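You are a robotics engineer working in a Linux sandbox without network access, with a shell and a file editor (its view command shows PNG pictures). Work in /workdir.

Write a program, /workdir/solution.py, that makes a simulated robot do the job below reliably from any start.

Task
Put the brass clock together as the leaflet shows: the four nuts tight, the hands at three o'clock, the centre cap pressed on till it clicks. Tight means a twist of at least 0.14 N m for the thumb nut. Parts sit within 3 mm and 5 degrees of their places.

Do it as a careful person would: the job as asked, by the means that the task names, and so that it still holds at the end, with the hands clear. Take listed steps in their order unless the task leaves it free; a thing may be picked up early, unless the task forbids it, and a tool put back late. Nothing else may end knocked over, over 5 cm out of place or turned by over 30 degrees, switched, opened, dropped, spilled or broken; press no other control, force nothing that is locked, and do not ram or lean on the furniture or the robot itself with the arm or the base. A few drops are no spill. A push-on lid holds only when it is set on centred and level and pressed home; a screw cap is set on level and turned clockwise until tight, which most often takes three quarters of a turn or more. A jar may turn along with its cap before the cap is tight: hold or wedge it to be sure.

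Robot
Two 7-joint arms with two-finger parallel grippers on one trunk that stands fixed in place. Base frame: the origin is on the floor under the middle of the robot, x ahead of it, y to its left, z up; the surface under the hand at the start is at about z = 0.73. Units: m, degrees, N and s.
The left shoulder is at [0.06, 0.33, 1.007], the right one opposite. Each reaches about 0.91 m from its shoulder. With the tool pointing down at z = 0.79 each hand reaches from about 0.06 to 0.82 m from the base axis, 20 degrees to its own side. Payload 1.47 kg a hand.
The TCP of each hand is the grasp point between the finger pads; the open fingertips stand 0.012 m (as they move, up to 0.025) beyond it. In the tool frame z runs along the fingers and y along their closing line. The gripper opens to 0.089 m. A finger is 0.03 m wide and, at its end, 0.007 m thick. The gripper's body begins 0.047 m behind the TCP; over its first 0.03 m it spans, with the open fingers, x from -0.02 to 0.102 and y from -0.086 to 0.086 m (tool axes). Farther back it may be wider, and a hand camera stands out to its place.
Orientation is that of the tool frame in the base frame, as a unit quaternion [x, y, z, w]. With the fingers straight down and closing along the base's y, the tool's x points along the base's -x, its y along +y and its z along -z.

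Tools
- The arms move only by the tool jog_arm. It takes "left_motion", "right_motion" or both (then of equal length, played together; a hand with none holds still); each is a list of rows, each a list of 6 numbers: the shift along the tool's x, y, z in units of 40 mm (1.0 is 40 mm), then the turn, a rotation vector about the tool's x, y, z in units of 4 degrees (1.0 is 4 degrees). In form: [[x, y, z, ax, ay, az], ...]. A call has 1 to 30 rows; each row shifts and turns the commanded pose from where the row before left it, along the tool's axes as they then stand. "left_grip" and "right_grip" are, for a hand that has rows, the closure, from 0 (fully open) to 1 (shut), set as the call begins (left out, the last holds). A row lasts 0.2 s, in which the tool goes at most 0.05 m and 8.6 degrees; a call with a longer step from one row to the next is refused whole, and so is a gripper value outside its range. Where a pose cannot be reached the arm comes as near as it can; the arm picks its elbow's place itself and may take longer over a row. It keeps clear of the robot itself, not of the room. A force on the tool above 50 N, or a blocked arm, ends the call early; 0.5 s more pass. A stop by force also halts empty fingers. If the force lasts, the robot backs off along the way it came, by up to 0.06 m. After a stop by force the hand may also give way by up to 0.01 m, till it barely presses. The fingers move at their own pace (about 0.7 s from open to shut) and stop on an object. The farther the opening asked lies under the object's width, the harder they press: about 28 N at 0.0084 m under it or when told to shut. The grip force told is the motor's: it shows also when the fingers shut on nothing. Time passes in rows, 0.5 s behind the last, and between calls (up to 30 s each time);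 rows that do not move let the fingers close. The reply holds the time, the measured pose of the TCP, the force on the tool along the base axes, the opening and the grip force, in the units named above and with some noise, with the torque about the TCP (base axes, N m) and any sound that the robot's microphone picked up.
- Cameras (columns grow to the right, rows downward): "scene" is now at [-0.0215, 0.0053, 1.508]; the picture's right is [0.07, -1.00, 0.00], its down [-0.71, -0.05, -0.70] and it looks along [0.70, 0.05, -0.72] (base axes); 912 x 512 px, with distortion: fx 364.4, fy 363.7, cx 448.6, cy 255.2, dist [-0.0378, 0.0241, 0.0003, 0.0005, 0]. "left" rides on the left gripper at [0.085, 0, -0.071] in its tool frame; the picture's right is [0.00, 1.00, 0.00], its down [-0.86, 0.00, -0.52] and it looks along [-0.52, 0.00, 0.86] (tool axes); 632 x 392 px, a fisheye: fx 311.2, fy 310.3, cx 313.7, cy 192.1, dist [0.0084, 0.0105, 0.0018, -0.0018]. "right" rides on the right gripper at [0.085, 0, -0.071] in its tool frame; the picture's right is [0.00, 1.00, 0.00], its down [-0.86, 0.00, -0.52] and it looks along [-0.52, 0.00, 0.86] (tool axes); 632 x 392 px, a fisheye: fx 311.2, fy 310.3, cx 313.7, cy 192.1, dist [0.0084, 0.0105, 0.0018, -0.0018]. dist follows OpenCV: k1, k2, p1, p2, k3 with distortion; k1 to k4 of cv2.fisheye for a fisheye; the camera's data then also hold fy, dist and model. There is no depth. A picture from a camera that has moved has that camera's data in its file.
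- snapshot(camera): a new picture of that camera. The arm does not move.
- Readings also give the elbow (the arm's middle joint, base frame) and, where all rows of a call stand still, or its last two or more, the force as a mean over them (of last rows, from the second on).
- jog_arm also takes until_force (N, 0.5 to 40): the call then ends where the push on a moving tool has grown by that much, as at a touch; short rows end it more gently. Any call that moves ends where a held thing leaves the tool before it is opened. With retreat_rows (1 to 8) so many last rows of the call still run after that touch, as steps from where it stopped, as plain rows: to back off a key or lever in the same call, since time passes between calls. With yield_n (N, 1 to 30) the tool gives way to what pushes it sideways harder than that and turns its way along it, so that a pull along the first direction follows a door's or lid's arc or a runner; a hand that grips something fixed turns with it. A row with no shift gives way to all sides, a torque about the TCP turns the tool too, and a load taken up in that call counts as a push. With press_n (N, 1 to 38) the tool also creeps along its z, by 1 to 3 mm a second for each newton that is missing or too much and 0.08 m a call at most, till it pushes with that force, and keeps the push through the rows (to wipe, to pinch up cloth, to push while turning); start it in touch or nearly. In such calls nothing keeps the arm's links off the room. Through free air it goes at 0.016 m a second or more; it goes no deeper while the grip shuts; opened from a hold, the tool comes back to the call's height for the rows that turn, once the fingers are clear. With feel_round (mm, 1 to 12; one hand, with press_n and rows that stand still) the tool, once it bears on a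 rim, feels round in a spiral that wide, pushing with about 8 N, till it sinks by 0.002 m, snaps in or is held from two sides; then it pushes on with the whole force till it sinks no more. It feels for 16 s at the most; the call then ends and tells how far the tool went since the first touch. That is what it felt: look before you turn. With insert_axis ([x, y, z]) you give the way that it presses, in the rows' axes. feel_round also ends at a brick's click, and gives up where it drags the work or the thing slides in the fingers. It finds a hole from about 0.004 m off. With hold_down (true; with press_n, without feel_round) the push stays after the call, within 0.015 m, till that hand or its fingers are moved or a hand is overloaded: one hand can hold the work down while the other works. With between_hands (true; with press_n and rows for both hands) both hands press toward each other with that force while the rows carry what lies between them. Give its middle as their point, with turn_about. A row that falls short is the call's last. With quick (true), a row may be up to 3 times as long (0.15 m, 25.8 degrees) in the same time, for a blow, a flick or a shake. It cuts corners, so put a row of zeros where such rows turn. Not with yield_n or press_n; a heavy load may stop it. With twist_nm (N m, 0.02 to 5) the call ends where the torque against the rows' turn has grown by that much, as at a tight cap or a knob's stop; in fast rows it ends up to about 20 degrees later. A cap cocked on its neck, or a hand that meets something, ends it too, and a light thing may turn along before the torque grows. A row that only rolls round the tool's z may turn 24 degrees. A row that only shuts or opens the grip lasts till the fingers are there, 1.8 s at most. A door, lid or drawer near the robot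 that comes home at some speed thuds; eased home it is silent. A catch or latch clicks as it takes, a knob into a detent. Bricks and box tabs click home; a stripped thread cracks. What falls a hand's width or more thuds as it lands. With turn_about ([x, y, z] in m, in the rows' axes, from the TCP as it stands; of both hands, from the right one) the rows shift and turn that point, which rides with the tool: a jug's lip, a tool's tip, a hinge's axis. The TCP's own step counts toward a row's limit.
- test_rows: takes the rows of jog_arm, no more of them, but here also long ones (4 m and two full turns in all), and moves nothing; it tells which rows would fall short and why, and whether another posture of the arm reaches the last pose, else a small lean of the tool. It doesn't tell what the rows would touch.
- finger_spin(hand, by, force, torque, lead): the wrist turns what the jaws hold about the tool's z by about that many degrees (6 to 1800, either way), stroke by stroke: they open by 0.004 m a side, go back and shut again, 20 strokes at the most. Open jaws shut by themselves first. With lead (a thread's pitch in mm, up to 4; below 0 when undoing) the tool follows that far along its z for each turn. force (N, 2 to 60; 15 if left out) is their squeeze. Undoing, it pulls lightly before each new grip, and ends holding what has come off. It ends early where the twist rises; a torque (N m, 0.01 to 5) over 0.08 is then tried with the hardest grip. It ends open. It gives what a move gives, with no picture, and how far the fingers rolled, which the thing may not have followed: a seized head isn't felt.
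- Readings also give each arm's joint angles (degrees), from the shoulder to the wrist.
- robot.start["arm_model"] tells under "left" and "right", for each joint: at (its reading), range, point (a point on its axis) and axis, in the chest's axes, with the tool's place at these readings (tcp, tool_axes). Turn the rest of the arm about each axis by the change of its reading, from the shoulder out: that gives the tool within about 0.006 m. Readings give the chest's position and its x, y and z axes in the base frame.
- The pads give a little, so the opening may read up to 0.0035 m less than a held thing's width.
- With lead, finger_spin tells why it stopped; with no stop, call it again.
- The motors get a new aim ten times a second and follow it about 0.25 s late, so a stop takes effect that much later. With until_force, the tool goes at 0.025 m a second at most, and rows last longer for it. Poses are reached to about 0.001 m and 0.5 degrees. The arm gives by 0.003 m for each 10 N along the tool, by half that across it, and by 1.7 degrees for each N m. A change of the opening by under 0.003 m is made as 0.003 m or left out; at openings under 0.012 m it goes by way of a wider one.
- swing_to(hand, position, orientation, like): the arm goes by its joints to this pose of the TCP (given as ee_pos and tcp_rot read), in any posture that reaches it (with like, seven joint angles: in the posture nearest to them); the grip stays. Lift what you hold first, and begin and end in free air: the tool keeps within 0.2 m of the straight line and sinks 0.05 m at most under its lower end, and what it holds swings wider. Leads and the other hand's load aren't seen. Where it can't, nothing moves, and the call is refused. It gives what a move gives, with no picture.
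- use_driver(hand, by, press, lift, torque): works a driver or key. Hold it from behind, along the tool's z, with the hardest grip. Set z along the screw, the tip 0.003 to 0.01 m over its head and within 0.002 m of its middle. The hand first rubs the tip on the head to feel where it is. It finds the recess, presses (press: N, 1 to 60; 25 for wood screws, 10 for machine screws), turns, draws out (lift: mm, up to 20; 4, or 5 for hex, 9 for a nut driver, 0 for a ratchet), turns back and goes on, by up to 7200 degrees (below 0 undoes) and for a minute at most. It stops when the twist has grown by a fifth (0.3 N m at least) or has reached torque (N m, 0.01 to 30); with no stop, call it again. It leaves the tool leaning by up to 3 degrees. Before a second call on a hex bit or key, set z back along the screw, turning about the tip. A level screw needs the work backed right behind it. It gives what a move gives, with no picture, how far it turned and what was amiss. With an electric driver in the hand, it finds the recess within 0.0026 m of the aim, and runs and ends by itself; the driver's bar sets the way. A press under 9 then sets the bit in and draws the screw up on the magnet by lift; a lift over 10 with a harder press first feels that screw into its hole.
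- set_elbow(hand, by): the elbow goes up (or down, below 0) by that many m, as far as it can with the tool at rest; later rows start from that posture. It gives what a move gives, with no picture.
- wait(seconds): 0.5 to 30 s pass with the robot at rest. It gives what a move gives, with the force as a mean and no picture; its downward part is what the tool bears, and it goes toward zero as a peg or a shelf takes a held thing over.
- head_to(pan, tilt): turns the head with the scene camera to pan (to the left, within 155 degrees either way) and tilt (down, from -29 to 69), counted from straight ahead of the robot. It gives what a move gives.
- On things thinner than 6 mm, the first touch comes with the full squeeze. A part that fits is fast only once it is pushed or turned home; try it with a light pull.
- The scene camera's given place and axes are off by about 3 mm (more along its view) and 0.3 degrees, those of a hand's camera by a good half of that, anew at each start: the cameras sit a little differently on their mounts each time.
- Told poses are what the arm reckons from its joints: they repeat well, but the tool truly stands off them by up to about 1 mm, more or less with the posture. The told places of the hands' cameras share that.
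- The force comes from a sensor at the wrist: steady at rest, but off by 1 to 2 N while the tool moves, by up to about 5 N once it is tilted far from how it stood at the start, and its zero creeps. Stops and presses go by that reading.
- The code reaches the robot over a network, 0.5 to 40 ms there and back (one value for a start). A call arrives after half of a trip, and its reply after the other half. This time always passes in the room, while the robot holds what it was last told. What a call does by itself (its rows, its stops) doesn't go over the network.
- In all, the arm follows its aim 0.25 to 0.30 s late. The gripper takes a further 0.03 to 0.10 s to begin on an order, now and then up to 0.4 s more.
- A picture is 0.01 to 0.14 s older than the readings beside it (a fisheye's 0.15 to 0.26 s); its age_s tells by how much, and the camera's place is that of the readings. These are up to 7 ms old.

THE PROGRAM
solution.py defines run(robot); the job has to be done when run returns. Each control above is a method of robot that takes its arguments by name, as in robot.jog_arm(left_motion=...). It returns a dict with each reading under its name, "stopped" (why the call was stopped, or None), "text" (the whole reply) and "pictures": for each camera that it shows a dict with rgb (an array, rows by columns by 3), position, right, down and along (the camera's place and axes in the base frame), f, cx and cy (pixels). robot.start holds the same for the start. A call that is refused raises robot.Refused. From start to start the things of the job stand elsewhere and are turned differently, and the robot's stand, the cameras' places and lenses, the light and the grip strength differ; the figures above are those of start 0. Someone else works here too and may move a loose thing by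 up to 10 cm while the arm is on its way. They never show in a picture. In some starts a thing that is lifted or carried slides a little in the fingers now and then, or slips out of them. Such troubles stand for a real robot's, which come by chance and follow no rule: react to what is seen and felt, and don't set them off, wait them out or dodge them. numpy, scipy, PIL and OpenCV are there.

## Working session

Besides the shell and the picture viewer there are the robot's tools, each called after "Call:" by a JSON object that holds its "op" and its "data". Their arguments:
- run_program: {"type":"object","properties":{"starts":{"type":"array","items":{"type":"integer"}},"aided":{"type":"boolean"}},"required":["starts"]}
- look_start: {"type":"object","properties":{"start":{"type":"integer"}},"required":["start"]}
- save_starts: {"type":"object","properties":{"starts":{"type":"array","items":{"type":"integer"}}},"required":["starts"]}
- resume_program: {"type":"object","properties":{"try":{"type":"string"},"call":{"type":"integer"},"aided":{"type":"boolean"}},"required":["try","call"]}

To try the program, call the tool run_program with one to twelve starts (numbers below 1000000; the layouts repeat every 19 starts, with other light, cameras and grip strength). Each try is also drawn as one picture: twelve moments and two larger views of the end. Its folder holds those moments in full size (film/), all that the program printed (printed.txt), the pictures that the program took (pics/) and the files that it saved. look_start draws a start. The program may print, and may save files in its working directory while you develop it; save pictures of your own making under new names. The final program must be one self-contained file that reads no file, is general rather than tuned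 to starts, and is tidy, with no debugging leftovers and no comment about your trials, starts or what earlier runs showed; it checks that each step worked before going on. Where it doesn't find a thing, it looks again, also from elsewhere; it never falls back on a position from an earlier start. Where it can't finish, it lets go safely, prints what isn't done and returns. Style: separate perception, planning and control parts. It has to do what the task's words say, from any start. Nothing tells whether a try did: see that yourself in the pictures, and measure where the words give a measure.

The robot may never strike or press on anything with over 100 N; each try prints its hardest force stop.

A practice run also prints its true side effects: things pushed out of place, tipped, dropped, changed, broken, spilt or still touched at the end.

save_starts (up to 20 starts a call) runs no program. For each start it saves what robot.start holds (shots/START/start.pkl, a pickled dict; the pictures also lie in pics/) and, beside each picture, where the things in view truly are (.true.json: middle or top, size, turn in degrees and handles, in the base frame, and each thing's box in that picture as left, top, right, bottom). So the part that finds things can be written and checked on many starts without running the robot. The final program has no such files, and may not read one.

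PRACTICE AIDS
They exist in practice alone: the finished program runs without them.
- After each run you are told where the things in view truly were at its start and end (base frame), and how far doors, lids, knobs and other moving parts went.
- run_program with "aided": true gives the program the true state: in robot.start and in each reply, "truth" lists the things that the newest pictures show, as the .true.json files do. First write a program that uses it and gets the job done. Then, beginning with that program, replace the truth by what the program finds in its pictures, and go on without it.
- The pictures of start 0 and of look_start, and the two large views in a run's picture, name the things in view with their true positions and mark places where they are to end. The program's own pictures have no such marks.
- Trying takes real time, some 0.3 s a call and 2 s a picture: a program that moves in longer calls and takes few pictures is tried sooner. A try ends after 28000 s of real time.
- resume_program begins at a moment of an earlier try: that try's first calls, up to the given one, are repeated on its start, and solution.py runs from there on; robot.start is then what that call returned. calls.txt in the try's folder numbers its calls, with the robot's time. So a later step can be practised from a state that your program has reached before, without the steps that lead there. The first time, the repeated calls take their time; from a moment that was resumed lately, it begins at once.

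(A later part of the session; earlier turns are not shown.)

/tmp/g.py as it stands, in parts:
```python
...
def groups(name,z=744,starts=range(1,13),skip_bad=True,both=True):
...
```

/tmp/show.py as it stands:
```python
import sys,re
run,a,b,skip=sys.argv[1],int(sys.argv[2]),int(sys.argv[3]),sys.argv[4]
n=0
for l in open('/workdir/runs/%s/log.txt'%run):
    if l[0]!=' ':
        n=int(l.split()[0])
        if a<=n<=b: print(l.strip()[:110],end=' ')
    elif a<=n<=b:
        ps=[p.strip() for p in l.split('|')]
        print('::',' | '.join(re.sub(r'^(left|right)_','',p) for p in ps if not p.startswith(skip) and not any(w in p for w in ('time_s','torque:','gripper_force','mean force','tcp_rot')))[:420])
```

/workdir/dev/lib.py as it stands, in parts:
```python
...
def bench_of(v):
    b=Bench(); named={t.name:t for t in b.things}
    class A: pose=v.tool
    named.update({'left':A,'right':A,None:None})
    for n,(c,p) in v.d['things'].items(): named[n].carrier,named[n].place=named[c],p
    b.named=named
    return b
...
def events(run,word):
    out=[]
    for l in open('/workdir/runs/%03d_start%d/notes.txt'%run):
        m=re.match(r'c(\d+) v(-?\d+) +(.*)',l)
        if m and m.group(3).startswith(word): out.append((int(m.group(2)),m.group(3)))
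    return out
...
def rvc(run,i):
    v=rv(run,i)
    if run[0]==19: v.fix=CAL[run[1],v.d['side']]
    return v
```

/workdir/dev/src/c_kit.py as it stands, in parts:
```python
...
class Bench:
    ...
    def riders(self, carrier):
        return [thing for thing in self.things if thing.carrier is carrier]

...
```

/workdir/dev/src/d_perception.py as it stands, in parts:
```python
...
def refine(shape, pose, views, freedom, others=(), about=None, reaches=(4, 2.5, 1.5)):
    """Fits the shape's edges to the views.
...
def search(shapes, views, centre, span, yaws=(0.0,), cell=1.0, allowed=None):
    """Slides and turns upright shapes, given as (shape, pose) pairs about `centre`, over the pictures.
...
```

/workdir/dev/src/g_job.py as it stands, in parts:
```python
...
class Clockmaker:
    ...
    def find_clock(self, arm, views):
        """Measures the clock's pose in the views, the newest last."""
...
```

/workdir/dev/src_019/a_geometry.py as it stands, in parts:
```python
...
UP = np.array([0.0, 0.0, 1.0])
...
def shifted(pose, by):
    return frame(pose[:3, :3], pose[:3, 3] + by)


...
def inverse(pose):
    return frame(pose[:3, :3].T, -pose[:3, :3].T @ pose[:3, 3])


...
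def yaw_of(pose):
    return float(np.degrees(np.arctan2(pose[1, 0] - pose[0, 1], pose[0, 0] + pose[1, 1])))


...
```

Call:
{"op": "run_program", "data": {"starts": [9,10,11], "aided": true}}

```text
start 9: the program ran to its end; ended at 151 s after 91 calls; force stops 0; side effects: none; picture: runs/020_start9/film.png
truly, at the start (base frame, m): clock back plate middle [0.701, 0.041, 0.783], turned -94.0 degrees; spring barrel middle [0.667, 0.406, 0.767], turned -83.0 degrees; escape wheel middle [0.587, 0.305, 0.767], turned -83.0 degrees; clock anchor middle [0.575, 0.391, 0.767], turned -83.0 degrees; large clock wheel middle [0.679, 0.312, 0.767], turned -83.0 degrees; medium clock wheel middle [0.69, 0.228, 0.767], turned -83.0 degrees; hour wheel middle [0.597, 0.226, 0.752], turned -83.0 degrees; clock pillar middle [0.656, -0.098, 0.767], turned -87.0 degrees; clock pillar middle [0.658, -0.143, 0.767], turned -87.0 degrees; clock pillar middle [0.661, -0.188, 0.767], turned -87.0 degrees; clock pillar middle [0.663, -0.233, 0.767], turned -87.0 degrees; hour hand middle [0.646, -0.283, 0.748], turned -87.0 degrees; minute hand middle [0.654, -0.323, 0.748], turned -87.0 degrees; clock front plate middle [0.819, -0.139, 0.752], turned -86.0 degrees; clock dial middle [0.772, -0.312, 0.739], turned -97.0 degrees; thumb nut middle [0.598, -0.101, 0.75], turned -87.0 degrees
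truly, at the end (base frame, m): clock back plate middle [0.616, 0.02, 0.783], turned -89.0 degrees; spring barrel middle [0.667, 0.406, 0.767], turned -83.0 degrees; escape wheel middle [0.587, 0.305, 0.767], turned -83.0 degrees; clock anchor middle [0.575, 0.391, 0.767], turned -83.0 degrees; large clock wheel middle [0.679, 0.312, 0.767], turned -83.0 degrees; medium clock wheel middle [0.69, 0.228, 0.767], turned -83.0 degrees; hour wheel middle [0.597, 0.226, 0.752], turned -83.0 degrees; clock pillar middle [0.656, -0.098, 0.767], turned -87.0 degrees; clock pillar middle [0.658, -0.143, 0.767], turned -87.0 degrees; clock pillar middle [0.661, -0.188, 0.767], turned -87.0 degrees; clock pillar middle [0.663, -0.233, 0.767], turned -87.0 degrees; hour hand middle [0.646, -0.283, 0.748], turned -87.0 degrees; minute hand middle [0.654, -0.323, 0.748], turned -87.0 degrees; clock front plate middle [0.819, -0.139, 0.752], turned -86.0 degrees; clock dial middle [0.772, -0.312, 0.739], turned -97.0 degrees; thumb nut middle [0.598, -0.101, 0.75], turned -87.0 degrees
Setback: row 1 steps farther than a row can; nothing moved
Setback: row 1 steps farther than a row can; nothing moved
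GAVE UP calibrate right
Setback: the right arm fell short of its target
Setback: the right arm fell short of its target
Setback: the right arm fell short of its target
Setback: the right arm fell short of its target
Not done: calibrate right, dial tests, anchor, barrel, large wheel, pillar 1, pillar 2, front plate, dial, hour wheel, hour hand, set hands

start 10: the program ran to its end; ended at 893 s after 588 calls; force stops 0; side effects: skel hour hand is still touched; picture: runs/020_start10/film.png
truly, at the start (base frame, m): clock back plate middle [0.735, 0.058, 0.783], turned -106.0 degrees; spring barrel middle [0.831, 0.396, 0.767], turned -122.0 degrees; escape wheel middle [0.704, 0.369, 0.767], turned -122.0 degrees; clock anchor middle [0.751, 0.443, 0.767], turned -122.0 degrees; large clock wheel middle [0.781, 0.315, 0.767], turned -122.0 degrees; medium clock wheel middle [0.735, 0.243, 0.767], turned -122.0 degrees; hour wheel middle [0.662, 0.301, 0.752], turned -122.0 degrees; clock pillar middle [0.653, -0.142, 0.767], turned -94.0 degrees; clock pillar middle [0.651, -0.187, 0.767], turned -94.0 degrees; clock pillar middle [0.648, -0.232, 0.767], turned -94.0 degrees; clock pillar middle [0.645, -0.277, 0.767], turned -94.0 degrees; hour hand middle [0.622, -0.325, 0.748], turned -94.0 degrees; minute hand middle [0.626, -0.366, 0.748], turned -94.0 degrees; clock front plate middle [0.789, -0.124, 0.752], turned -92.0 degrees; clock dial middle [0.762, -0.296, 0.739], turned -77.0 degrees; thumb nut middle [0.595, -0.139, 0.75], turned -94.0 degrees
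truly, at the end (base frame, m): clock back plate middle [0.624, 0.003, 0.783], turned -88.0 degrees; spring barrel middle [0.585, 0.019, 0.769], turned -143.0 degrees; escape wheel middle [0.704, 0.369, 0.767], turned -122.0 degrees; clock anchor middle [0.658, 0.023, 0.769], turned -105.0 degrees; large clock wheel middle [0.617, 0.003, 0.769], turned -142.0 degrees; medium clock wheel middle [0.735, 0.243, 0.767], turned -122.0 degrees; hour wheel middle [0.617, 0.003, 0.803], turned -67.0 degrees; clock pillar middle [0.677, 0.063, 0.769], turned -80.0 degrees; clock pillar middle [0.68, -0.053, 0.769], turned -95.0 degrees; clock pillar middle [0.648, -0.232, 0.767], turned -94.0 degrees; clock pillar middle [0.645, -0.277, 0.767], turned -94.0 degrees; hour hand middle [0.594, 0.042, 0.853], turned 101.0 degrees; minute hand middle [0.626, -0.366, 0.748], turned -94.0 degrees; clock front plate middle [0.624, 0.003, 0.796], turned -88.0 degrees; clock dial middle [0.616, 0.003, 0.799], turned -88.0 degrees; thumb nut middle [0.595, -0.139, 0.75], turned -94.0 degrees
Setback: the right arm fell short of its target
Setback: row 1 steps farther than a row can; nothing moved
GAVE UP hour hand
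Setback: the right arm fell short of its target
Setback: the right arm fell short of its target
Setback: the right arm fell short of its target
Setback: the right arm fell short of its target
Not done: hour hand, set hands

start 11: the program ran to its end; ended at 855 s after 540 calls; force stops 0; side effects: skel hour hand is still touched; picture: runs/020_start11/film.png
truly, at the start (base frame, m): clock back plate middle [0.712, 0.041, 0.783], turned -99.0 degrees; spring barrel middle [0.699, 0.412, 0.767], turned -85.0 degrees; escape wheel middle [0.615, 0.313, 0.767], turned -85.0 degrees; clock anchor middle [0.606, 0.4, 0.767], turned -85.0 degrees; large clock wheel middle [0.708, 0.317, 0.767], turned -85.0 degrees; medium clock wheel middle [0.716, 0.233, 0.767], turned -85.0 degrees; hour wheel middle [0.622, 0.234, 0.752], turned -85.0 degrees; clock pillar middle [0.643, -0.114, 0.767], turned -91.0 degrees; clock pillar middle [0.642, -0.159, 0.767], turned -91.0 degrees; clock pillar middle [0.642, -0.204, 0.767], turned -91.0 degrees; clock pillar middle [0.641, -0.249, 0.767], turned -91.0 degrees; hour hand middle [0.62, -0.298, 0.748], turned -91.0 degrees; minute hand middle [0.626, -0.339, 0.748], turned -91.0 degrees; clock front plate middle [0.824, -0.141, 0.752], turned -84.0 degrees; clock dial middle [0.766, -0.311, 0.739], turned -74.0 degrees; thumb nut middle [0.585, -0.113, 0.75], turned -91.0 degrees
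truly, at the end (base frame, m): clock back plate middle [0.612, 0.0, 0.783], turned -89.0 degrees; spring barrel middle [0.573, 0.016, 0.769], turned -119.0 degrees; escape wheel middle [0.615, 0.313, 0.767], turned -85.0 degrees; clock anchor middle [0.646, 0.019, 0.769], turned -104.0 degrees; large clock wheel middle [0.605, 0.0, 0.769], turned -118.0 degrees; medium clock wheel middle [0.716, 0.233, 0.767], turned -85.0 degrees; hour wheel middle [0.605, -0.001, 0.803], turned -24.0 degrees; clock pillar middle [0.644, -0.114, 0.767], turned -100.0 degrees; clock pillar middle [0.669, -0.057, 0.769], turned -80.0 degrees; clock pillar middle [0.642, -0.204, 0.767], turned -91.0 degrees; clock pillar middle [0.641, -0.249, 0.767], turned -91.0 degrees; hour hand middle [0.58, 0.032, 0.856], turned 97.0 degrees; minute hand middle [0.626, -0.339, 0.748], turned -91.0 degrees; clock front plate middle [0.612, 0.0, 0.796], turned -88.0 degrees; clock dial middle [0.605, 0.0, 0.799], turned -88.0 degrees; thumb nut middle [0.585, -0.113, 0.75], turned -91.0 degrees
Setback: the right arm was stopped: stopped in row 7 (right hand): the held thing left the tool; the commanded pose is now the measured one
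Setback: the pillar 1 is not where it was
GAVE UP pillar 1
Setback: the dial is not where it was
Setback: the right arm fell short of its target
Setback: row 1 steps farther than a row can; nothing moved
GAVE UP hour hand
Setback: the right arm fell short of its target
Setback: the right arm fell short of its target
Setback: the right arm fell short of its target
Setback: the right arm fell short of its target
Not done: hour hand, set hands
```

```bash
cd /workdir; python /tmp/show.py 020_start9 66 72 left; for s in 10 11; do grep -E "DIALRES|DIALFAIL" runs/020_start$s/notes.txt | cut -c1-130; done; for s in 10 11; do grep -E "take|direct|FEEL|rest|seated" runs/020_start$s/notes.txt | grep -v "take dial" | sed -E 's/^c[0-9]+ v[0-9]+ +//; s/(take [a-z]+ [a-z0-9]+).*/\1/' | cut -c1-300; done
```

```text
66 jog_arm {'right_motion': 30, 'right_grip': 0.0} :: ee_pos: [0.6057, 0.0202, 0.8797] | force: [0.0, -0.3, -0.3] | grip_width: 0.089 | joint angles: [71.9, 83.0, -100.1, 68.9, 86.6, 102.0, 175.0] | right hand out of reach, approached as far as the arm can: row 20 (row 20: joint 7 at its end (1 is at the shoulder); short by 0.002 m and 8.0 degrees)
68 wait {'seconds': 0.5} :: ee_pos: [0.6058, 0.0201, 0.8797] | force: [0.2, -0.2, -0.2] | grip_width: 0.089 | joint angles: [71.9, 83.0, -100.1, 68.8, 86.6, 102.0, 175.0]
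69 wait {'seconds': 0.5} :: ee_pos: [0.6058, 0.0201, 0.8797] | force: [0.1, -0.4, -0.1] | grip_width: 0.089 | joint angles: [71.9, 83.0, -100.1, 68.8, 86.6, 102.0, 175.0]
70 jog_arm {'right_motion': 30, 'right_grip': 0.0} :: ee_pos: [0.6038, 0.0224, 0.879] | force: [0.2, -0.8, -0.1] | grip_width: 0.089 | joint angles: [71.9, 85.3, -103.3, 69.1, 89.8, 104.1, 175.2] | right hand out of reach, approached as far as the arm can: row 4 (row 4: joint 7 at its end (1 is at the shoulder); short by 0.0 m and 3.0 degrees)
72 wait {'seconds': 0.5} :: ee_pos: [0.6034, 0.023, 0.8788] | force: [0.2, -0.6, -0.2] | grip_width: 0.089 | joint angles: [71.9, 85.3, -103.2, 69.1, 89.8, 104.1, 175.2]
c76 v12 DIALFAIL the right arm fell short of its target
c94 v15 DIALRES 6 7 w 20.4 -> 20.4 s 0.81 [-0.04 0.02 0.02] [-0.17 0.12 0.04]
c115 v18 DIALRES 12 9.70 w 20.4 -> 20.4 s 0.83 [-0.01 -0.00 0.12] [-0.14 0.09 0.03]
c136 v21 DIALRES 18 12.80 w 20.4 -> 20.4 s 0.84 [-0.02 0.03 0.04] [-0.13 0.04 0.01]
c157 v24 DIALRES 18 4.50 w 17.2 -> 17.2 s 0.86 [-0.32 0.21 0.13] [0.31 0.88 0.05]
c178 v27 DIALRES 24 4.50 w 17.2 -> 17.2 s 0.86 [-0.05 0.00 -0.01] [-0.19 0.22 0.05]
c199 v30 DIALRES 30 4.50 w 17.2 -> 17.2 s 0.84 [-0.05 -0.00 0.03] [-0.26 0.27 0.04]
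c220 v33 DIALRES 36 5 w 17.2 -> 17.2 s 0.83 [-0.02 -0.02 0.10] [-0.33 0.27 0.00]
c241 v36 DIALRES 42 6 w 17.2 -> 17.2 s 0.83 [-0.06 -0.06 0.24] [-0.35 0.27 0.03]
c262 v39 DIALRES 30 13 w 20.4 -> 19.6 s 0.85 [-1.16 -0.94 -3.92] [-4.85 1.14 1.08]
c283 v42 DIALRES 42 13 w 19.2 -> 17.2 s 0.67 [-1.39 -2.51 -8.11] [-10.60 2.62 0.55]
c75 v12 DIALFAIL the right arm fell short of its target
c93 v15 DIALRES 6 7 w 20.4 -> 20.4 s 0.83 [-0.31 0.15 -0.44] [-0.20 0.06 0.13]
c114 v18 DIALRES 12 9.70 w 20.4 -> 20.4 s 0.84 [-0.19 0.08 -0.50] [-0.21 0.08 0.09]
c132 v20 DIALFAIL the right arm was stopped: stopped in row 5 (right hand): the held thing left the tool; the commanded pose is no
c167 v27 DIALRES 18 4.50 w 20.0 -> 17.2 s 0.17 [1.61 -1.21 2.20] [-2.72 -0.82 2.06]
c175 v28 DIALFAIL the dial is not where it was
c182 v29 DIALFAIL the dial is not where it was
c187 v30 DIALFAIL the dial is not where it was
c192 v31 DIALFAIL the dial is not where it was
c197 v32 DIALFAIL the dial is not where it was
c202 v33 DIALFAIL the dial is not where it was
take cap right
take back plate
take anchor left
direct [-1.30 -0.10 0.00] to [-0.47 0.25 -0.34] True [0.50 0.00 0.70]
seated 0.77 176 (0.16 0.03 -0.69 yaw -1.11)
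take barrel left
direct [1.24 -0.40 0.00] to [1.47 -1.00 49.59] True [-0.20 0.30 0.90]
FEEL [0.17 0.60 -0.31] [-0.22 -0.11 -0.47] [-0.30 0.00 0.70] 8.2s 9.20 ["left joints allow a turn about the tool's z of: [220.0, -210.0]", 'the left tool went since the first touch: [-0.0016, 0.002, -0.0498]', 'stopped in row 2 (left hand): it sank and bears again, or is held from two sides; the com
rest [0.27 0.60 -0.41] [-0.30 -0.10 0.40]
seated 0.83 176 (0.39 0.13 1.08 yaw -0.00)
take large wheel
direct [0.80 1.02 0.00] to [0.83 0.17 -0.29] True [-0.10 0.00 0.20]
seated 0.78 159 (0.31 -0.10 0.31 yaw -0.00)
take pillar 1
direct [1.23 -0.41 0.00] to [1.07 0.20 48.86] True [0.10 0.40 0.10]
FEEL [0.37 0.30 -0.44] [-0.13 -0.24 0.03] [0.10 0.00 0.20] 5.6s 14.40 ["right joints allow a turn about the tool's z of: [190.0, -200.0]", 'the right tool went since the first touch: [-0.0006, -0.0001, -0.0494]', 'stopped in row 2 (right hand): it sank and bears again, or is held from two sides; the
rest [0.47 0.30 -0.44] [0.00 -0.10 -0.20]
seated 0.95 74 (0.09 0.20 -1.23 yaw -0.00)
take pillar 2
direct [-0.49 1.20 0.00] to [-0.22 0.58 57.18] True [0.20 -0.40 -0.60]
FEEL [0.28 0.38 -0.12] [0.60 0.02 0.50] [-0.10 0.20 0.60] 6.1s 14.40 ["right joints allow a turn about the tool's z of: [180.0, -200.0]", 'the right tool went since the first touch: [0.0, -0.0011, -0.0492]', 'stopped in row 2 (right hand): it sank and bears again, or is held from two sides; the comm
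rest [0.28 0.28 -0.12] [-0.30 0.10 0.30]
seated 0.89 74 (0.06 -0.35 0.66 yaw -0.00)
take front plate
direct [-1.15 0.60 0.00] to [-0.61 0.74 1.16] True [0.30 -0.40 -2.80]
seated 0.79 415 (0.04 0.56 2.52 yaw -0.04)
direct [0.61 -1.15 0.00] to [1.49 -0.90 5.03] True [-0.10 -0.20 1.70]
FEEL [-1.41 -1.90 -0.87] [0.88 0.13 -0.34] [-0.10 -0.50 1.70] 11.0s 21.60 ["right joints allow a turn about the tool's z of: [190.0, -200.0]", 'the right tool went since the first touch: [-0.0026, -0.0016, -0.0046]', 'stopped in row 2 (right hand): it sank and bears again, or is held from two sides;
rest [-1.21 -1.50 -0.87] [-0.30 0.30 0.30]
seated 0.89 328 (-0.17 -0.12 -0.37 yaw -0.02)
take hour wheel
direct [-1.09 0.70 0.00] to [-0.47 0.75 31.45] True [0.30 -0.10 0.10]
FEEL [0.03 0.05 -1.85] [-0.16 -0.03 -0.04] [0.10 0.50 0.30] 4.7s 12.00 ["left joints allow a turn about the tool's z of: [280.0, -110.0]", 'the left tool went since the first touch: [0.0007, -0.0012, -0.0334]', 'stopped in row 2 (left hand): it sank and bears again, or is held from two sides; the co
rest [0.03 0.05 -1.85] [0.10 0.50 0.10]
seated 0.81 106 (0.21 -0.08 -1.87 yaw -0.00)
take hour hand
take cap right
take back plate
take anchor left
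direct [-1.30 -0.10 0.00] to [-1.47 -0.04 41.45] True [-0.20 0.10 0.00]
FEEL [-8.97 1.36 -1.15] [0.03 -0.41 0.22] [0.40 0.20 5.60] 21.6s 10.00 ["left joints allow a turn about the tool's z of: [210.0, -180.0]", 'the left tool went since the first touch: [-0.008, 0.0013, -0.0011]']
rest [-8.97 1.36 -1.15] [0.20 0.40 5.90]
seated 0.82 176 (0.22 0.09 0.78 yaw 0.63)
take barrel left
direct [1.24 -0.40 0.00] to [0.11 -0.66 48.29] True [-0.30 0.10 0.00]
FEEL [-1.19 0.24 -0.11] [-0.88 -0.76 -0.46] [-0.40 0.20 1.20] 6.2s 10.00 ["left joints allow a turn about the tool's z of: [210.0, -200.0]", 'the left tool went since the first touch: [-0.002, 0.0011, -0.0484]', 'stopped in row 2 (left hand): it sank and bears again, or is held from two sides; the c
rest [-1.09 0.24 -0.11] [-0.40 0.00 0.40]
seated 0.85 181 (-0.02 -0.10 1.40 yaw -0.00)
take large wheel
direct [0.80 1.02 0.00] to [0.75 0.76 81.87] True [-0.60 -0.50 0.40]
FEEL [-0.75 -0.14 2.27] [1.04 -0.02 0.28] [-0.40 0.00 -0.10] 10.8s 10.00 ["left joints allow a turn about the tool's z of: [200.0, -190.0]", 'the left tool went since the first touch: [-0.0014, -0.0009, -0.0796]']
rest [-0.75 -0.14 2.27] [-0.20 -0.10 0.00]
FEEL [-1.35 0.06 -0.33] [-0.32 -0.75 0.22] [-0.70 -0.10 1.10] 7.2s 10.00 ["left joints allow a turn about the tool's z of: [200.0, -190.0]", 'the left tool went since the first touch: [-0.0009, 0.0002, -0.0001]', 'stopped in row 2 (left hand): it sank and bears again, or is held from two sides; the 
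rest [-1.05 0.06 -0.33] [-0.60 -0.10 0.40]
seated 0.77 159 (-0.05 0.37 1.01 yaw -0.00)
take pillar 1
take pillar 1
take pillar 2
direct [1.23 -0.41 0.00] to [0.75 0.08 0.02] True [0.10 0.30 0.80]
seated 0.92 74 (0.03 0.29 -0.20 yaw -0.00)
take front plate
direct [-0.49 1.20 0.00] to [0.27 1.13 36.02] True [0.10 0.50 -0.20]
FEEL [-0.13 0.93 3.22] [0.11 -0.76 -0.04] [0.10 0.00 1.00] 5.6s 10.80 ["right joints allow a turn about the tool's z of: [230.0, -200.0]", 'the right tool went since the first touch: [-0.0005, -0.0006, -0.0329]', 'stopped in row 2 (right hand): it sank and bears again, or is held from two sides; the
rest [-0.13 0.93 3.22] [0.00 0.20 0.90]
FEEL [-2.03 -1.07 -0.78] [-0.05 -1.40 0.17] [0.10 0.60 0.50] 9.3s 10.80 ["right joints allow a turn about the tool's z of: [240.0, -210.0]", 'the right tool went since the first touch: [-0.002, -0.0019, -0.004]', 'stopped in row 2 (right hand): it sank and bears again, or is held from two sides; the
rest [-2.03 -1.07 -0.78] [-1.60 -1.60 0.50]
seated 0.87 387 (0.02 0.14 0.32 yaw -0.05)
direct [-1.15 0.60 0.00] to [-0.74 0.76 2.28] True [0.10 0.40 0.20]
FEEL [-4.04 -1.54 -2.12] [-1.06 0.21 0.99] [3.90 1.20 5.00] 17.4s 21.60 ["right joints allow a turn about the tool's z of: [130.0, -250.0]", 'the right tool went since the first touch: [-0.0036, -0.0021, -0.0011]']
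rest [-4.04 -1.54 -2.12] [3.70 1.20 5.10]
seated 0.84 329 (-0.46 0.18 -0.38 yaw 0.04)
take hour wheel
direct [0.61 -1.15 0.00] to [0.03 -1.63 32.74] True [0.00 0.50 1.00]
FEEL [-2.27 0.07 31.94] [-0.41 -1.21 0.11] [0.10 0.40 0.40] 5.0s 12.30 ["left joints allow a turn about the tool's z of: [260.0, -120.0]", 'the left tool went since the first touch: [-0.0024, 0.0018, -0.0007]', 'stopped in row 2 (left hand): it sank and bears again, or is held from two sides; the co
rest [-2.27 -0.53 32.44] [-0.10 0.40 0.30]
FEEL [-1.17 -0.03 -1.06] [-0.12 0.57 -0.26] [2.00 0.50 0.30] 8.8s 12.00 ["left joints allow a turn about the tool's z of: [270.0, -120.0]", 'the left tool went since the first touch: [0.0007, -0.0001, -0.0002]', 'stopped in row 2 (left hand): it sank and bears again, or is held from two sides; the c
rest [-1.17 -0.03 -1.06] [0.80 0.00 0.50]
seated 0.88 105 (-0.18 -0.02 -1.06 yaw 0.00)
take hour hand
```

```bash
cd /workdir; for s in 10 11; do grep -E -A2 " rest " runs/020_start$s/notes.txt | grep -E "hold|clock" | cut -c1-140; done; grep -E -A9 "take front" runs/020_start10/notes.txt | cut -c1-140 | tail -7;  python - <<'E'
import re,numpy as np
from scipy.spatial.transform import Rotation as R
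for side,sy in (('left',.33),('right',-.33)):
    D=[]
    for l in open('/workdir/runs/019_start9/log.txt'):
        m=re.search(side+r'_ee_pos: (\[.*?\]).*?'+side+r'_tcp_rot: (\[.*?\]).*?'+side+r'_joint angles: (\[.*?\])',l)
        if m:
            p,q,j=map(eval,m.groups()); x=R.from_quat(q).as_matrix()[:,0]
            roll=(np.degrees(np.arctan2(x[1],x[0])-np.arctan2(p[1]-sy,p[0]-.06))+180)%360-180
            D.append([roll,j[6],j[2],j[4]])
    D=np.array(D)[12:]; e=(D[:,0]+D[:,1]+180)%360-180; print(side,np.percentile(e,[0,5,50,95,100]),D[:,1].min(),D[:,1].max(),np.percentile(D[:,2],[0,5,95,100]))
E
```

```text
c349 v53   hold 0.62 unmoved 0.60 ref 0.84 120 [0.38 -0.03 -0.23] [0.04 -0.60 0.00]
c349 v53   clock (616.87 3.76 745.73 yaw 2.05) s0.85 n609 [0.11 0.02 -0.27]
c416 v65   hold 0.74 unmoved 0.71 ref 0.90 50 [-0.13 0.01 0.15] [0.11 -0.04 0.00]
c416 v65   clock (617.32 4.19 746.01 yaw 1.99) s0.64 n123 [0.00 0.26 0.01]
c449 v71   hold 0.76 unmoved 0.53 ref 0.89 54 [-0.49 0.17 -0.05] [-0.55 -1.24 -0.00]
c449 v71   clock (617.48 4.30 745.93 yaw 1.92) s0.82 n357 [0.05 0.29 -0.07]
c513 v83   hold 0.48 unmoved 0.25 ref 0.88 297 [-0.85 -0.02 -0.13] [-0.06 2.00 -0.47]
c513 v83   clock (616.80 2.97 745.47 yaw 1.96) s0.77 n450 [-0.20 -1.11 -0.53]
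c548 v89   hold 0.65 unmoved 0.64 ref 0.75 40 [-0.13 0.11 -0.06] [-0.01 -0.29 -0.00]
c548 v89   clock (615.01 2.07 745.86 yaw 1.85) s0.62 n722 [0.17 -0.06 -0.14]
c234 v38   hold 0.79 unmoved 0.57 ref 0.92 77 [0.49 -0.08 -1.02] [0.34 0.23 -0.35]
c234 v38   clock (610.14 4.03 746.48 yaw 0.10) s0.92 n576 [-7.00 0.25 0.48]
c267 v44   hold 0.57 unmoved 0.51 ref 0.83 116 [0.20 -0.05 -0.39] [0.06 -1.80 0.00]
c267 v44   clock (609.89 4.04 746.24 yaw 0.16) s0.76 n611 [0.26 -0.19 0.24]
c302 v50   hold 0.67 unmoved 0.65 ref 0.82 94 [-0.06 0.04 0.13] [-0.31 -0.19 -0.00]
c302 v50   clock (609.60 4.02 746.24 yaw 0.15) s0.82 n580 [-0.03 -0.08 0.24]
c410 v69   hold 0.79 unmoved 0.69 ref 0.84 328 [0.35 0.04 -0.09] [0.43 -1.42 0.21]
c410 v69   clock (608.22 3.34 745.84 yaw 0.54) s0.57 n187 [-1.46 -1.49 -0.16]
c461 v79   hold 0.47 unmoved 0.34 ref 0.81 284 [-0.23 0.05 -0.30] [-0.22 0.79 -0.04]
c461 v79   clock (605.54 -0.37 746.08 yaw 1.16) s0.59 n514 [-2.24 -3.41 0.08]
c498 v85   hold 0.54 unmoved 0.47 ref 0.88 35 [-0.41 0.02 -0.18] [0.01 -1.16 -0.00]
c498 v85   clock (604.56 -0.37 745.92 yaw 1.44) s0.64 n723 [-0.26 0.28 -0.08]
c470 v75   hold 0.84 unmoved 0.83 ref 0.84 329 [0.00 -0.01 0.16] [-0.05 -0.29 -0.06]
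c470 v75   clock (617.40 4.08 745.86 yaw 1.94) s0.82 n383 [0.06 -0.09 -0.14]
c474 v76   hold 0.88 unmoved 0.84 ref 0.84 328 [-0.02 -0.02 0.21] [-0.12 -0.30 -0.12]
c474 v76   clock (617.47 4.01 745.85 yaw 1.86) s0.78 n150 [0.08 -0.07 -0.15]
c478 v76   direct [-1.15 0.60 0.00] to [-0.61 0.74 1.16] True [0.30 -0.40 -2.80]
c480 v77   hold 0.71 unmoved 0.55 ref 0.84 327 [0.09 -0.12 -0.83] [-0.93 1.17 -0.35]
c480 v77   clock (617.61 4.32 745.94 yaw 1.94) s0.68 n200 [0.14 0.31 -0.06]
left [-130.40848637  -11.26911741   -7.78784579   25.5192105   160.70230735] -145.9 151.2 [-33.8  -15.36  13.5   36.6 ]
right [-10.76284257  -2.37335982   0.48161499   7.66565783  18.22899244] -144.8 152.6 [-23.7  -7.7  18.2  41.7]
```

```bash
cd /workdir; cat runs/019_start*/notes.txt | grep SETBACK | cut -d' ' -f4- | sed -E 's/[0-9]+/N/g' | cut -c1-90 | sort | uniq -c | sort -rn | head -30; grep -h "the com" runs/020_start10/log.txt | grep -o "stopped in row.*" | sed -E 's/row [0-9]+ \([a-z]+ hand\)//' | cut -c1-200 | sort | uniq -c; grep -B8 -A1 "left the tool" runs/019_start11/log.txt | head -0; awk '/take anchor/{f=1} f' runs/019_start11/notes.txt | grep -v insert | head -14 | cut -c1-170; python /tmp/show.py 019_start11 181 184 right
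```

```text
     38 no arm can carry the nut N
     25 the back plate is not where it was
     20 the pillar N is not where it was
     17 the anchor does not go on
     16 the right arm fell short of its target
     13 the nut N is not where it was
     12 the anchor is not where it was
     11 the minute hand is not to be seen
     10 there is no room for the dial
     10 the medium wheel is not where it was
     10 the left arm fell short of its target
     10 the large wheel is not where it was
     10 the hands do not stay at three o'clock
     10 the barrel is not where it was
      8 no arm can carry the dial
      5 the jaws did not close on the escape wheel
      5 the hour wheel does not go on
      5 the escape wheel is not where it was
      4 the pillar N does not go on
      4 the hour hand is not to be seen
      4 the front plate is not where it was
      4 no arm can carry the hour wheel
      2 the right arm was stopped: stopped in row N (right hand): the held thing left the tool; th
      2 the left arm was stopped: stopped in row N (left hand): the held thing left the tool; the 
      2 the jaws did not close on the nut N
      2 the dial does not go on
      1 the hour wheel is not where it was
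      1 the hour hand does not go on
      1 the front plate is not to be seen
      1 the back plate is not to be seen
      5 stopped in : it sank and bears again, or is held from two sides; the commanded pose is now the measured one
     20 stopped in : the force on the tool changed by as much as was asked; the commanded pose now lies on the row's line, as far along as the tool got
c78 v13 take anchor left yaw 5 lean 0 (605.20 402.69 742.49 yaw -84.95) s0.92 n173 [-0.33 2.21 0.04]
c86 v14   gripped w 10.0 off [0.81 0.53 0.22] F [-0.10 0.00 0.10] (604.50 402.10 742.43 yaw -85.62) s0.73 n85 moved [-0.70 -0.59 -0.02]
c86 v14   in hand [-1.58 -0.02 15.10] plan [-0.00 -0.00 15.31]
c91 v15   hold 0.88 unmoved 0.74 ref 0.73 78 [0.63 -0.10 -0.95] [0.17 -2.20 -0.25]
c91 v15   clock (616.70 4.16 746.22 yaw -1.18) s0.94 n815 [-0.39 -0.40 0.22]
c95 v16   hold 0.99 unmoved 0.95 ref 0.73 77 [0.32 -0.02 -0.40] [0.04 -0.50 -0.17]
c95 v16   clock (616.75 4.32 746.34 yaw -1.19) s0.92 n732 [0.04 0.16 0.34]
c130 v16 SETBACK the anchor does not go on
c136 v17   hold 0.92 unmoved 0.85 ref 0.73 77 [-0.02 -0.02 -0.08] [-0.03 -0.51 -0.14]
c136 v17   clock (616.68 4.31 746.23 yaw -1.14) s0.93 n804 [-0.07 -0.01 0.23]
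c140 v18   hold 0.95 unmoved 0.92 ref 0.73 78 [0.39 -0.01 -0.52] [-0.07 -0.84 -0.13]
c140 v18   clock (616.86 4.33 746.20 yaw -1.18) s0.93 n733 [0.19 0.02 0.20]
c175 v18 SETBACK the anchor does not go on
c181 v19   hold 0.92 unmoved 0.82 ref 0.73 77 [0.18 0.01 -0.36] [-0.09 -0.98 -0.10]
181 snapshot {'camera': 'left'} :: taken
182 jog_arm {'left_motion': 3} :: ee_pos: [0.6602, 0.0251, 0.9005] | force: [-0.2, -0.1, 0.2] | grip_width: 0.0096 | joint angles: [23.6, 43.2, 5.5, 66.3, -4.2, 68.4, 12.0]
183 jog_arm {'left_motion': 6} :: ee_pos: [0.6601, 0.0249, 0.8967] | force: [-0.2, -0.1, 0.1] | grip_width: 0.0 | joint angles: [23.6, 43.4, 5.5, 66.6, -4.3, 67.9, 12.0] | stopped in row 2 (left hand): the held thing left the tool; the commanded pose is now the measured one
184 wait {'seconds': 0.5} :: ee_pos: [0.6601, 0.0249, 0.8968] | force: [-0.1, -0.1, 0.3] | grip_width: 0.0 | joint angles: [23.6, 43.4, 5.5, 66.7, -4.2, 67.8, 12.0]
```

```bash
cd /workdir; cat > /tmp/t.py <<'E'
exec(open('/workdir/dev/lib.py').read())
R={}
for s in (3,4,7,9,10,11,12):
    ev=sorted(events((19,s),'take ')+events((19,s),'seated'),key=lambda e:e[0])
    for (i,t),(j,u) in zip(ev,ev[1:]):
        if not(t.startswith('take') and u.startswith('seated')): continue
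        name=re.match(r'take (.*) (left|right) ',t).group(1)
        v=rvc((19,s),j); b=bench_of(v); p=b.named[name]
        if p.carrier is not b.clock: continue
        m=Clockmaker.__new__(Clockmaker); m.bench=b; m.load_of=lambda a:None
        try: m.find_clock(None,[v])
        except Setback: print(s,name,'no clock'); continue
        oth=[(t.shape,t.pose) for t in b.riders(b.clock) if t is not p]
        f=refine(p.shape,p.pose,[v],[0.3,0.3,3,0,0,4*p.keyed],oth); d=inverse(p.pose)@f.pose
        P=p.pose; hi=refine(p.shape,shifted(P,6*UP),[v],[0.3,0.3,0.5,0,0,4*p.keyed],oth)
        R.setdefault(re.sub(r' \d','',name),[]).append([f.support,f.count,*d[:3,3],yaw_of(d),hi.support])
for n,r in R.items():
    r=np.array(r); print('%-13s'%n,len(r),'min',r.min(0),'max',r.max(0))
E
python /tmp/t.py
```

```text
anchor        6 min [  0.47 175.    -0.13  -0.11  -0.54  -0.13   0.44] max [  0.78 176.     0.29   0.04   1.09   0.7    0.64]
escape wheel  7 min [ 0.71 98.   -0.27 -0.01 -0.68 -0.    0.49] max [ 0.8  99.   -0.01  0.33  2.85  0.    0.6 ]
barrel        7 min [  0.8  176.     0.01  -0.37   0.63  -0.     0.57] max [  0.92 186.     0.42   0.34   1.67   0.     0.8 ]
large wheel   7 min [  0.71 154.    -0.11  -0.1    0.4   -0.     0.44] max [  0.81 156.     0.23   0.41   1.49  -0.     0.61]
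medium wheel  7 min [  0.79 135.    -0.18  -0.19   0.21  -0.     0.6 ] max [  0.87 136.     0.11   0.39   1.64   0.     0.78]
pillar        28 min [ 0.89 74.   -0.29 -0.41 -1.19 -0.    0.3 ] max [ 0.97 75.    0.19  0.86  1.69  0.    0.64]
front plate   7 min [  0.83 404.    -0.08  -0.02   0.37  -0.04   0.69] max [  0.89 421.     0.15   0.19   2.55   0.03   0.81]
nut           22 min [ 0.82 73.   -0.14 -0.49 -1.05 -0.    0.15] max [ 1.   74.    0.45  0.4   1.08  0.    0.39]
hour hand     6 min [ 0.42 83.   -0.06 -0.11 -1.98 -3.21  0.33] max [ 0.84 83.    0.11  0.62  2.4   1.16  0.46]
minute hand   5 min [  0.59 109.    -0.03  -0.28  -1.54  -1.3    0.49] max [  0.7  109.     0.04   0.24   2.02   1.12   0.65]
cap           5 min [ 0.46 50.   -0.03 -0.1  -0.22 -0.    0.26] max [ 0.66 50.    0.07  0.26  2.24  0.    0.4 ]
hour wheel    5 min [  0.72 105.    -0.05  -0.54  -2.    -0.     0.26] max [  0.86 109.     0.23   0.28   0.33   0.     0.4 ]
dial          4 min [  0.88 303.    -0.13  -0.11  -0.08  -0.11   0.3 ] max [  0.94 332.    -0.     0.02   0.41   0.05   0.86]
```

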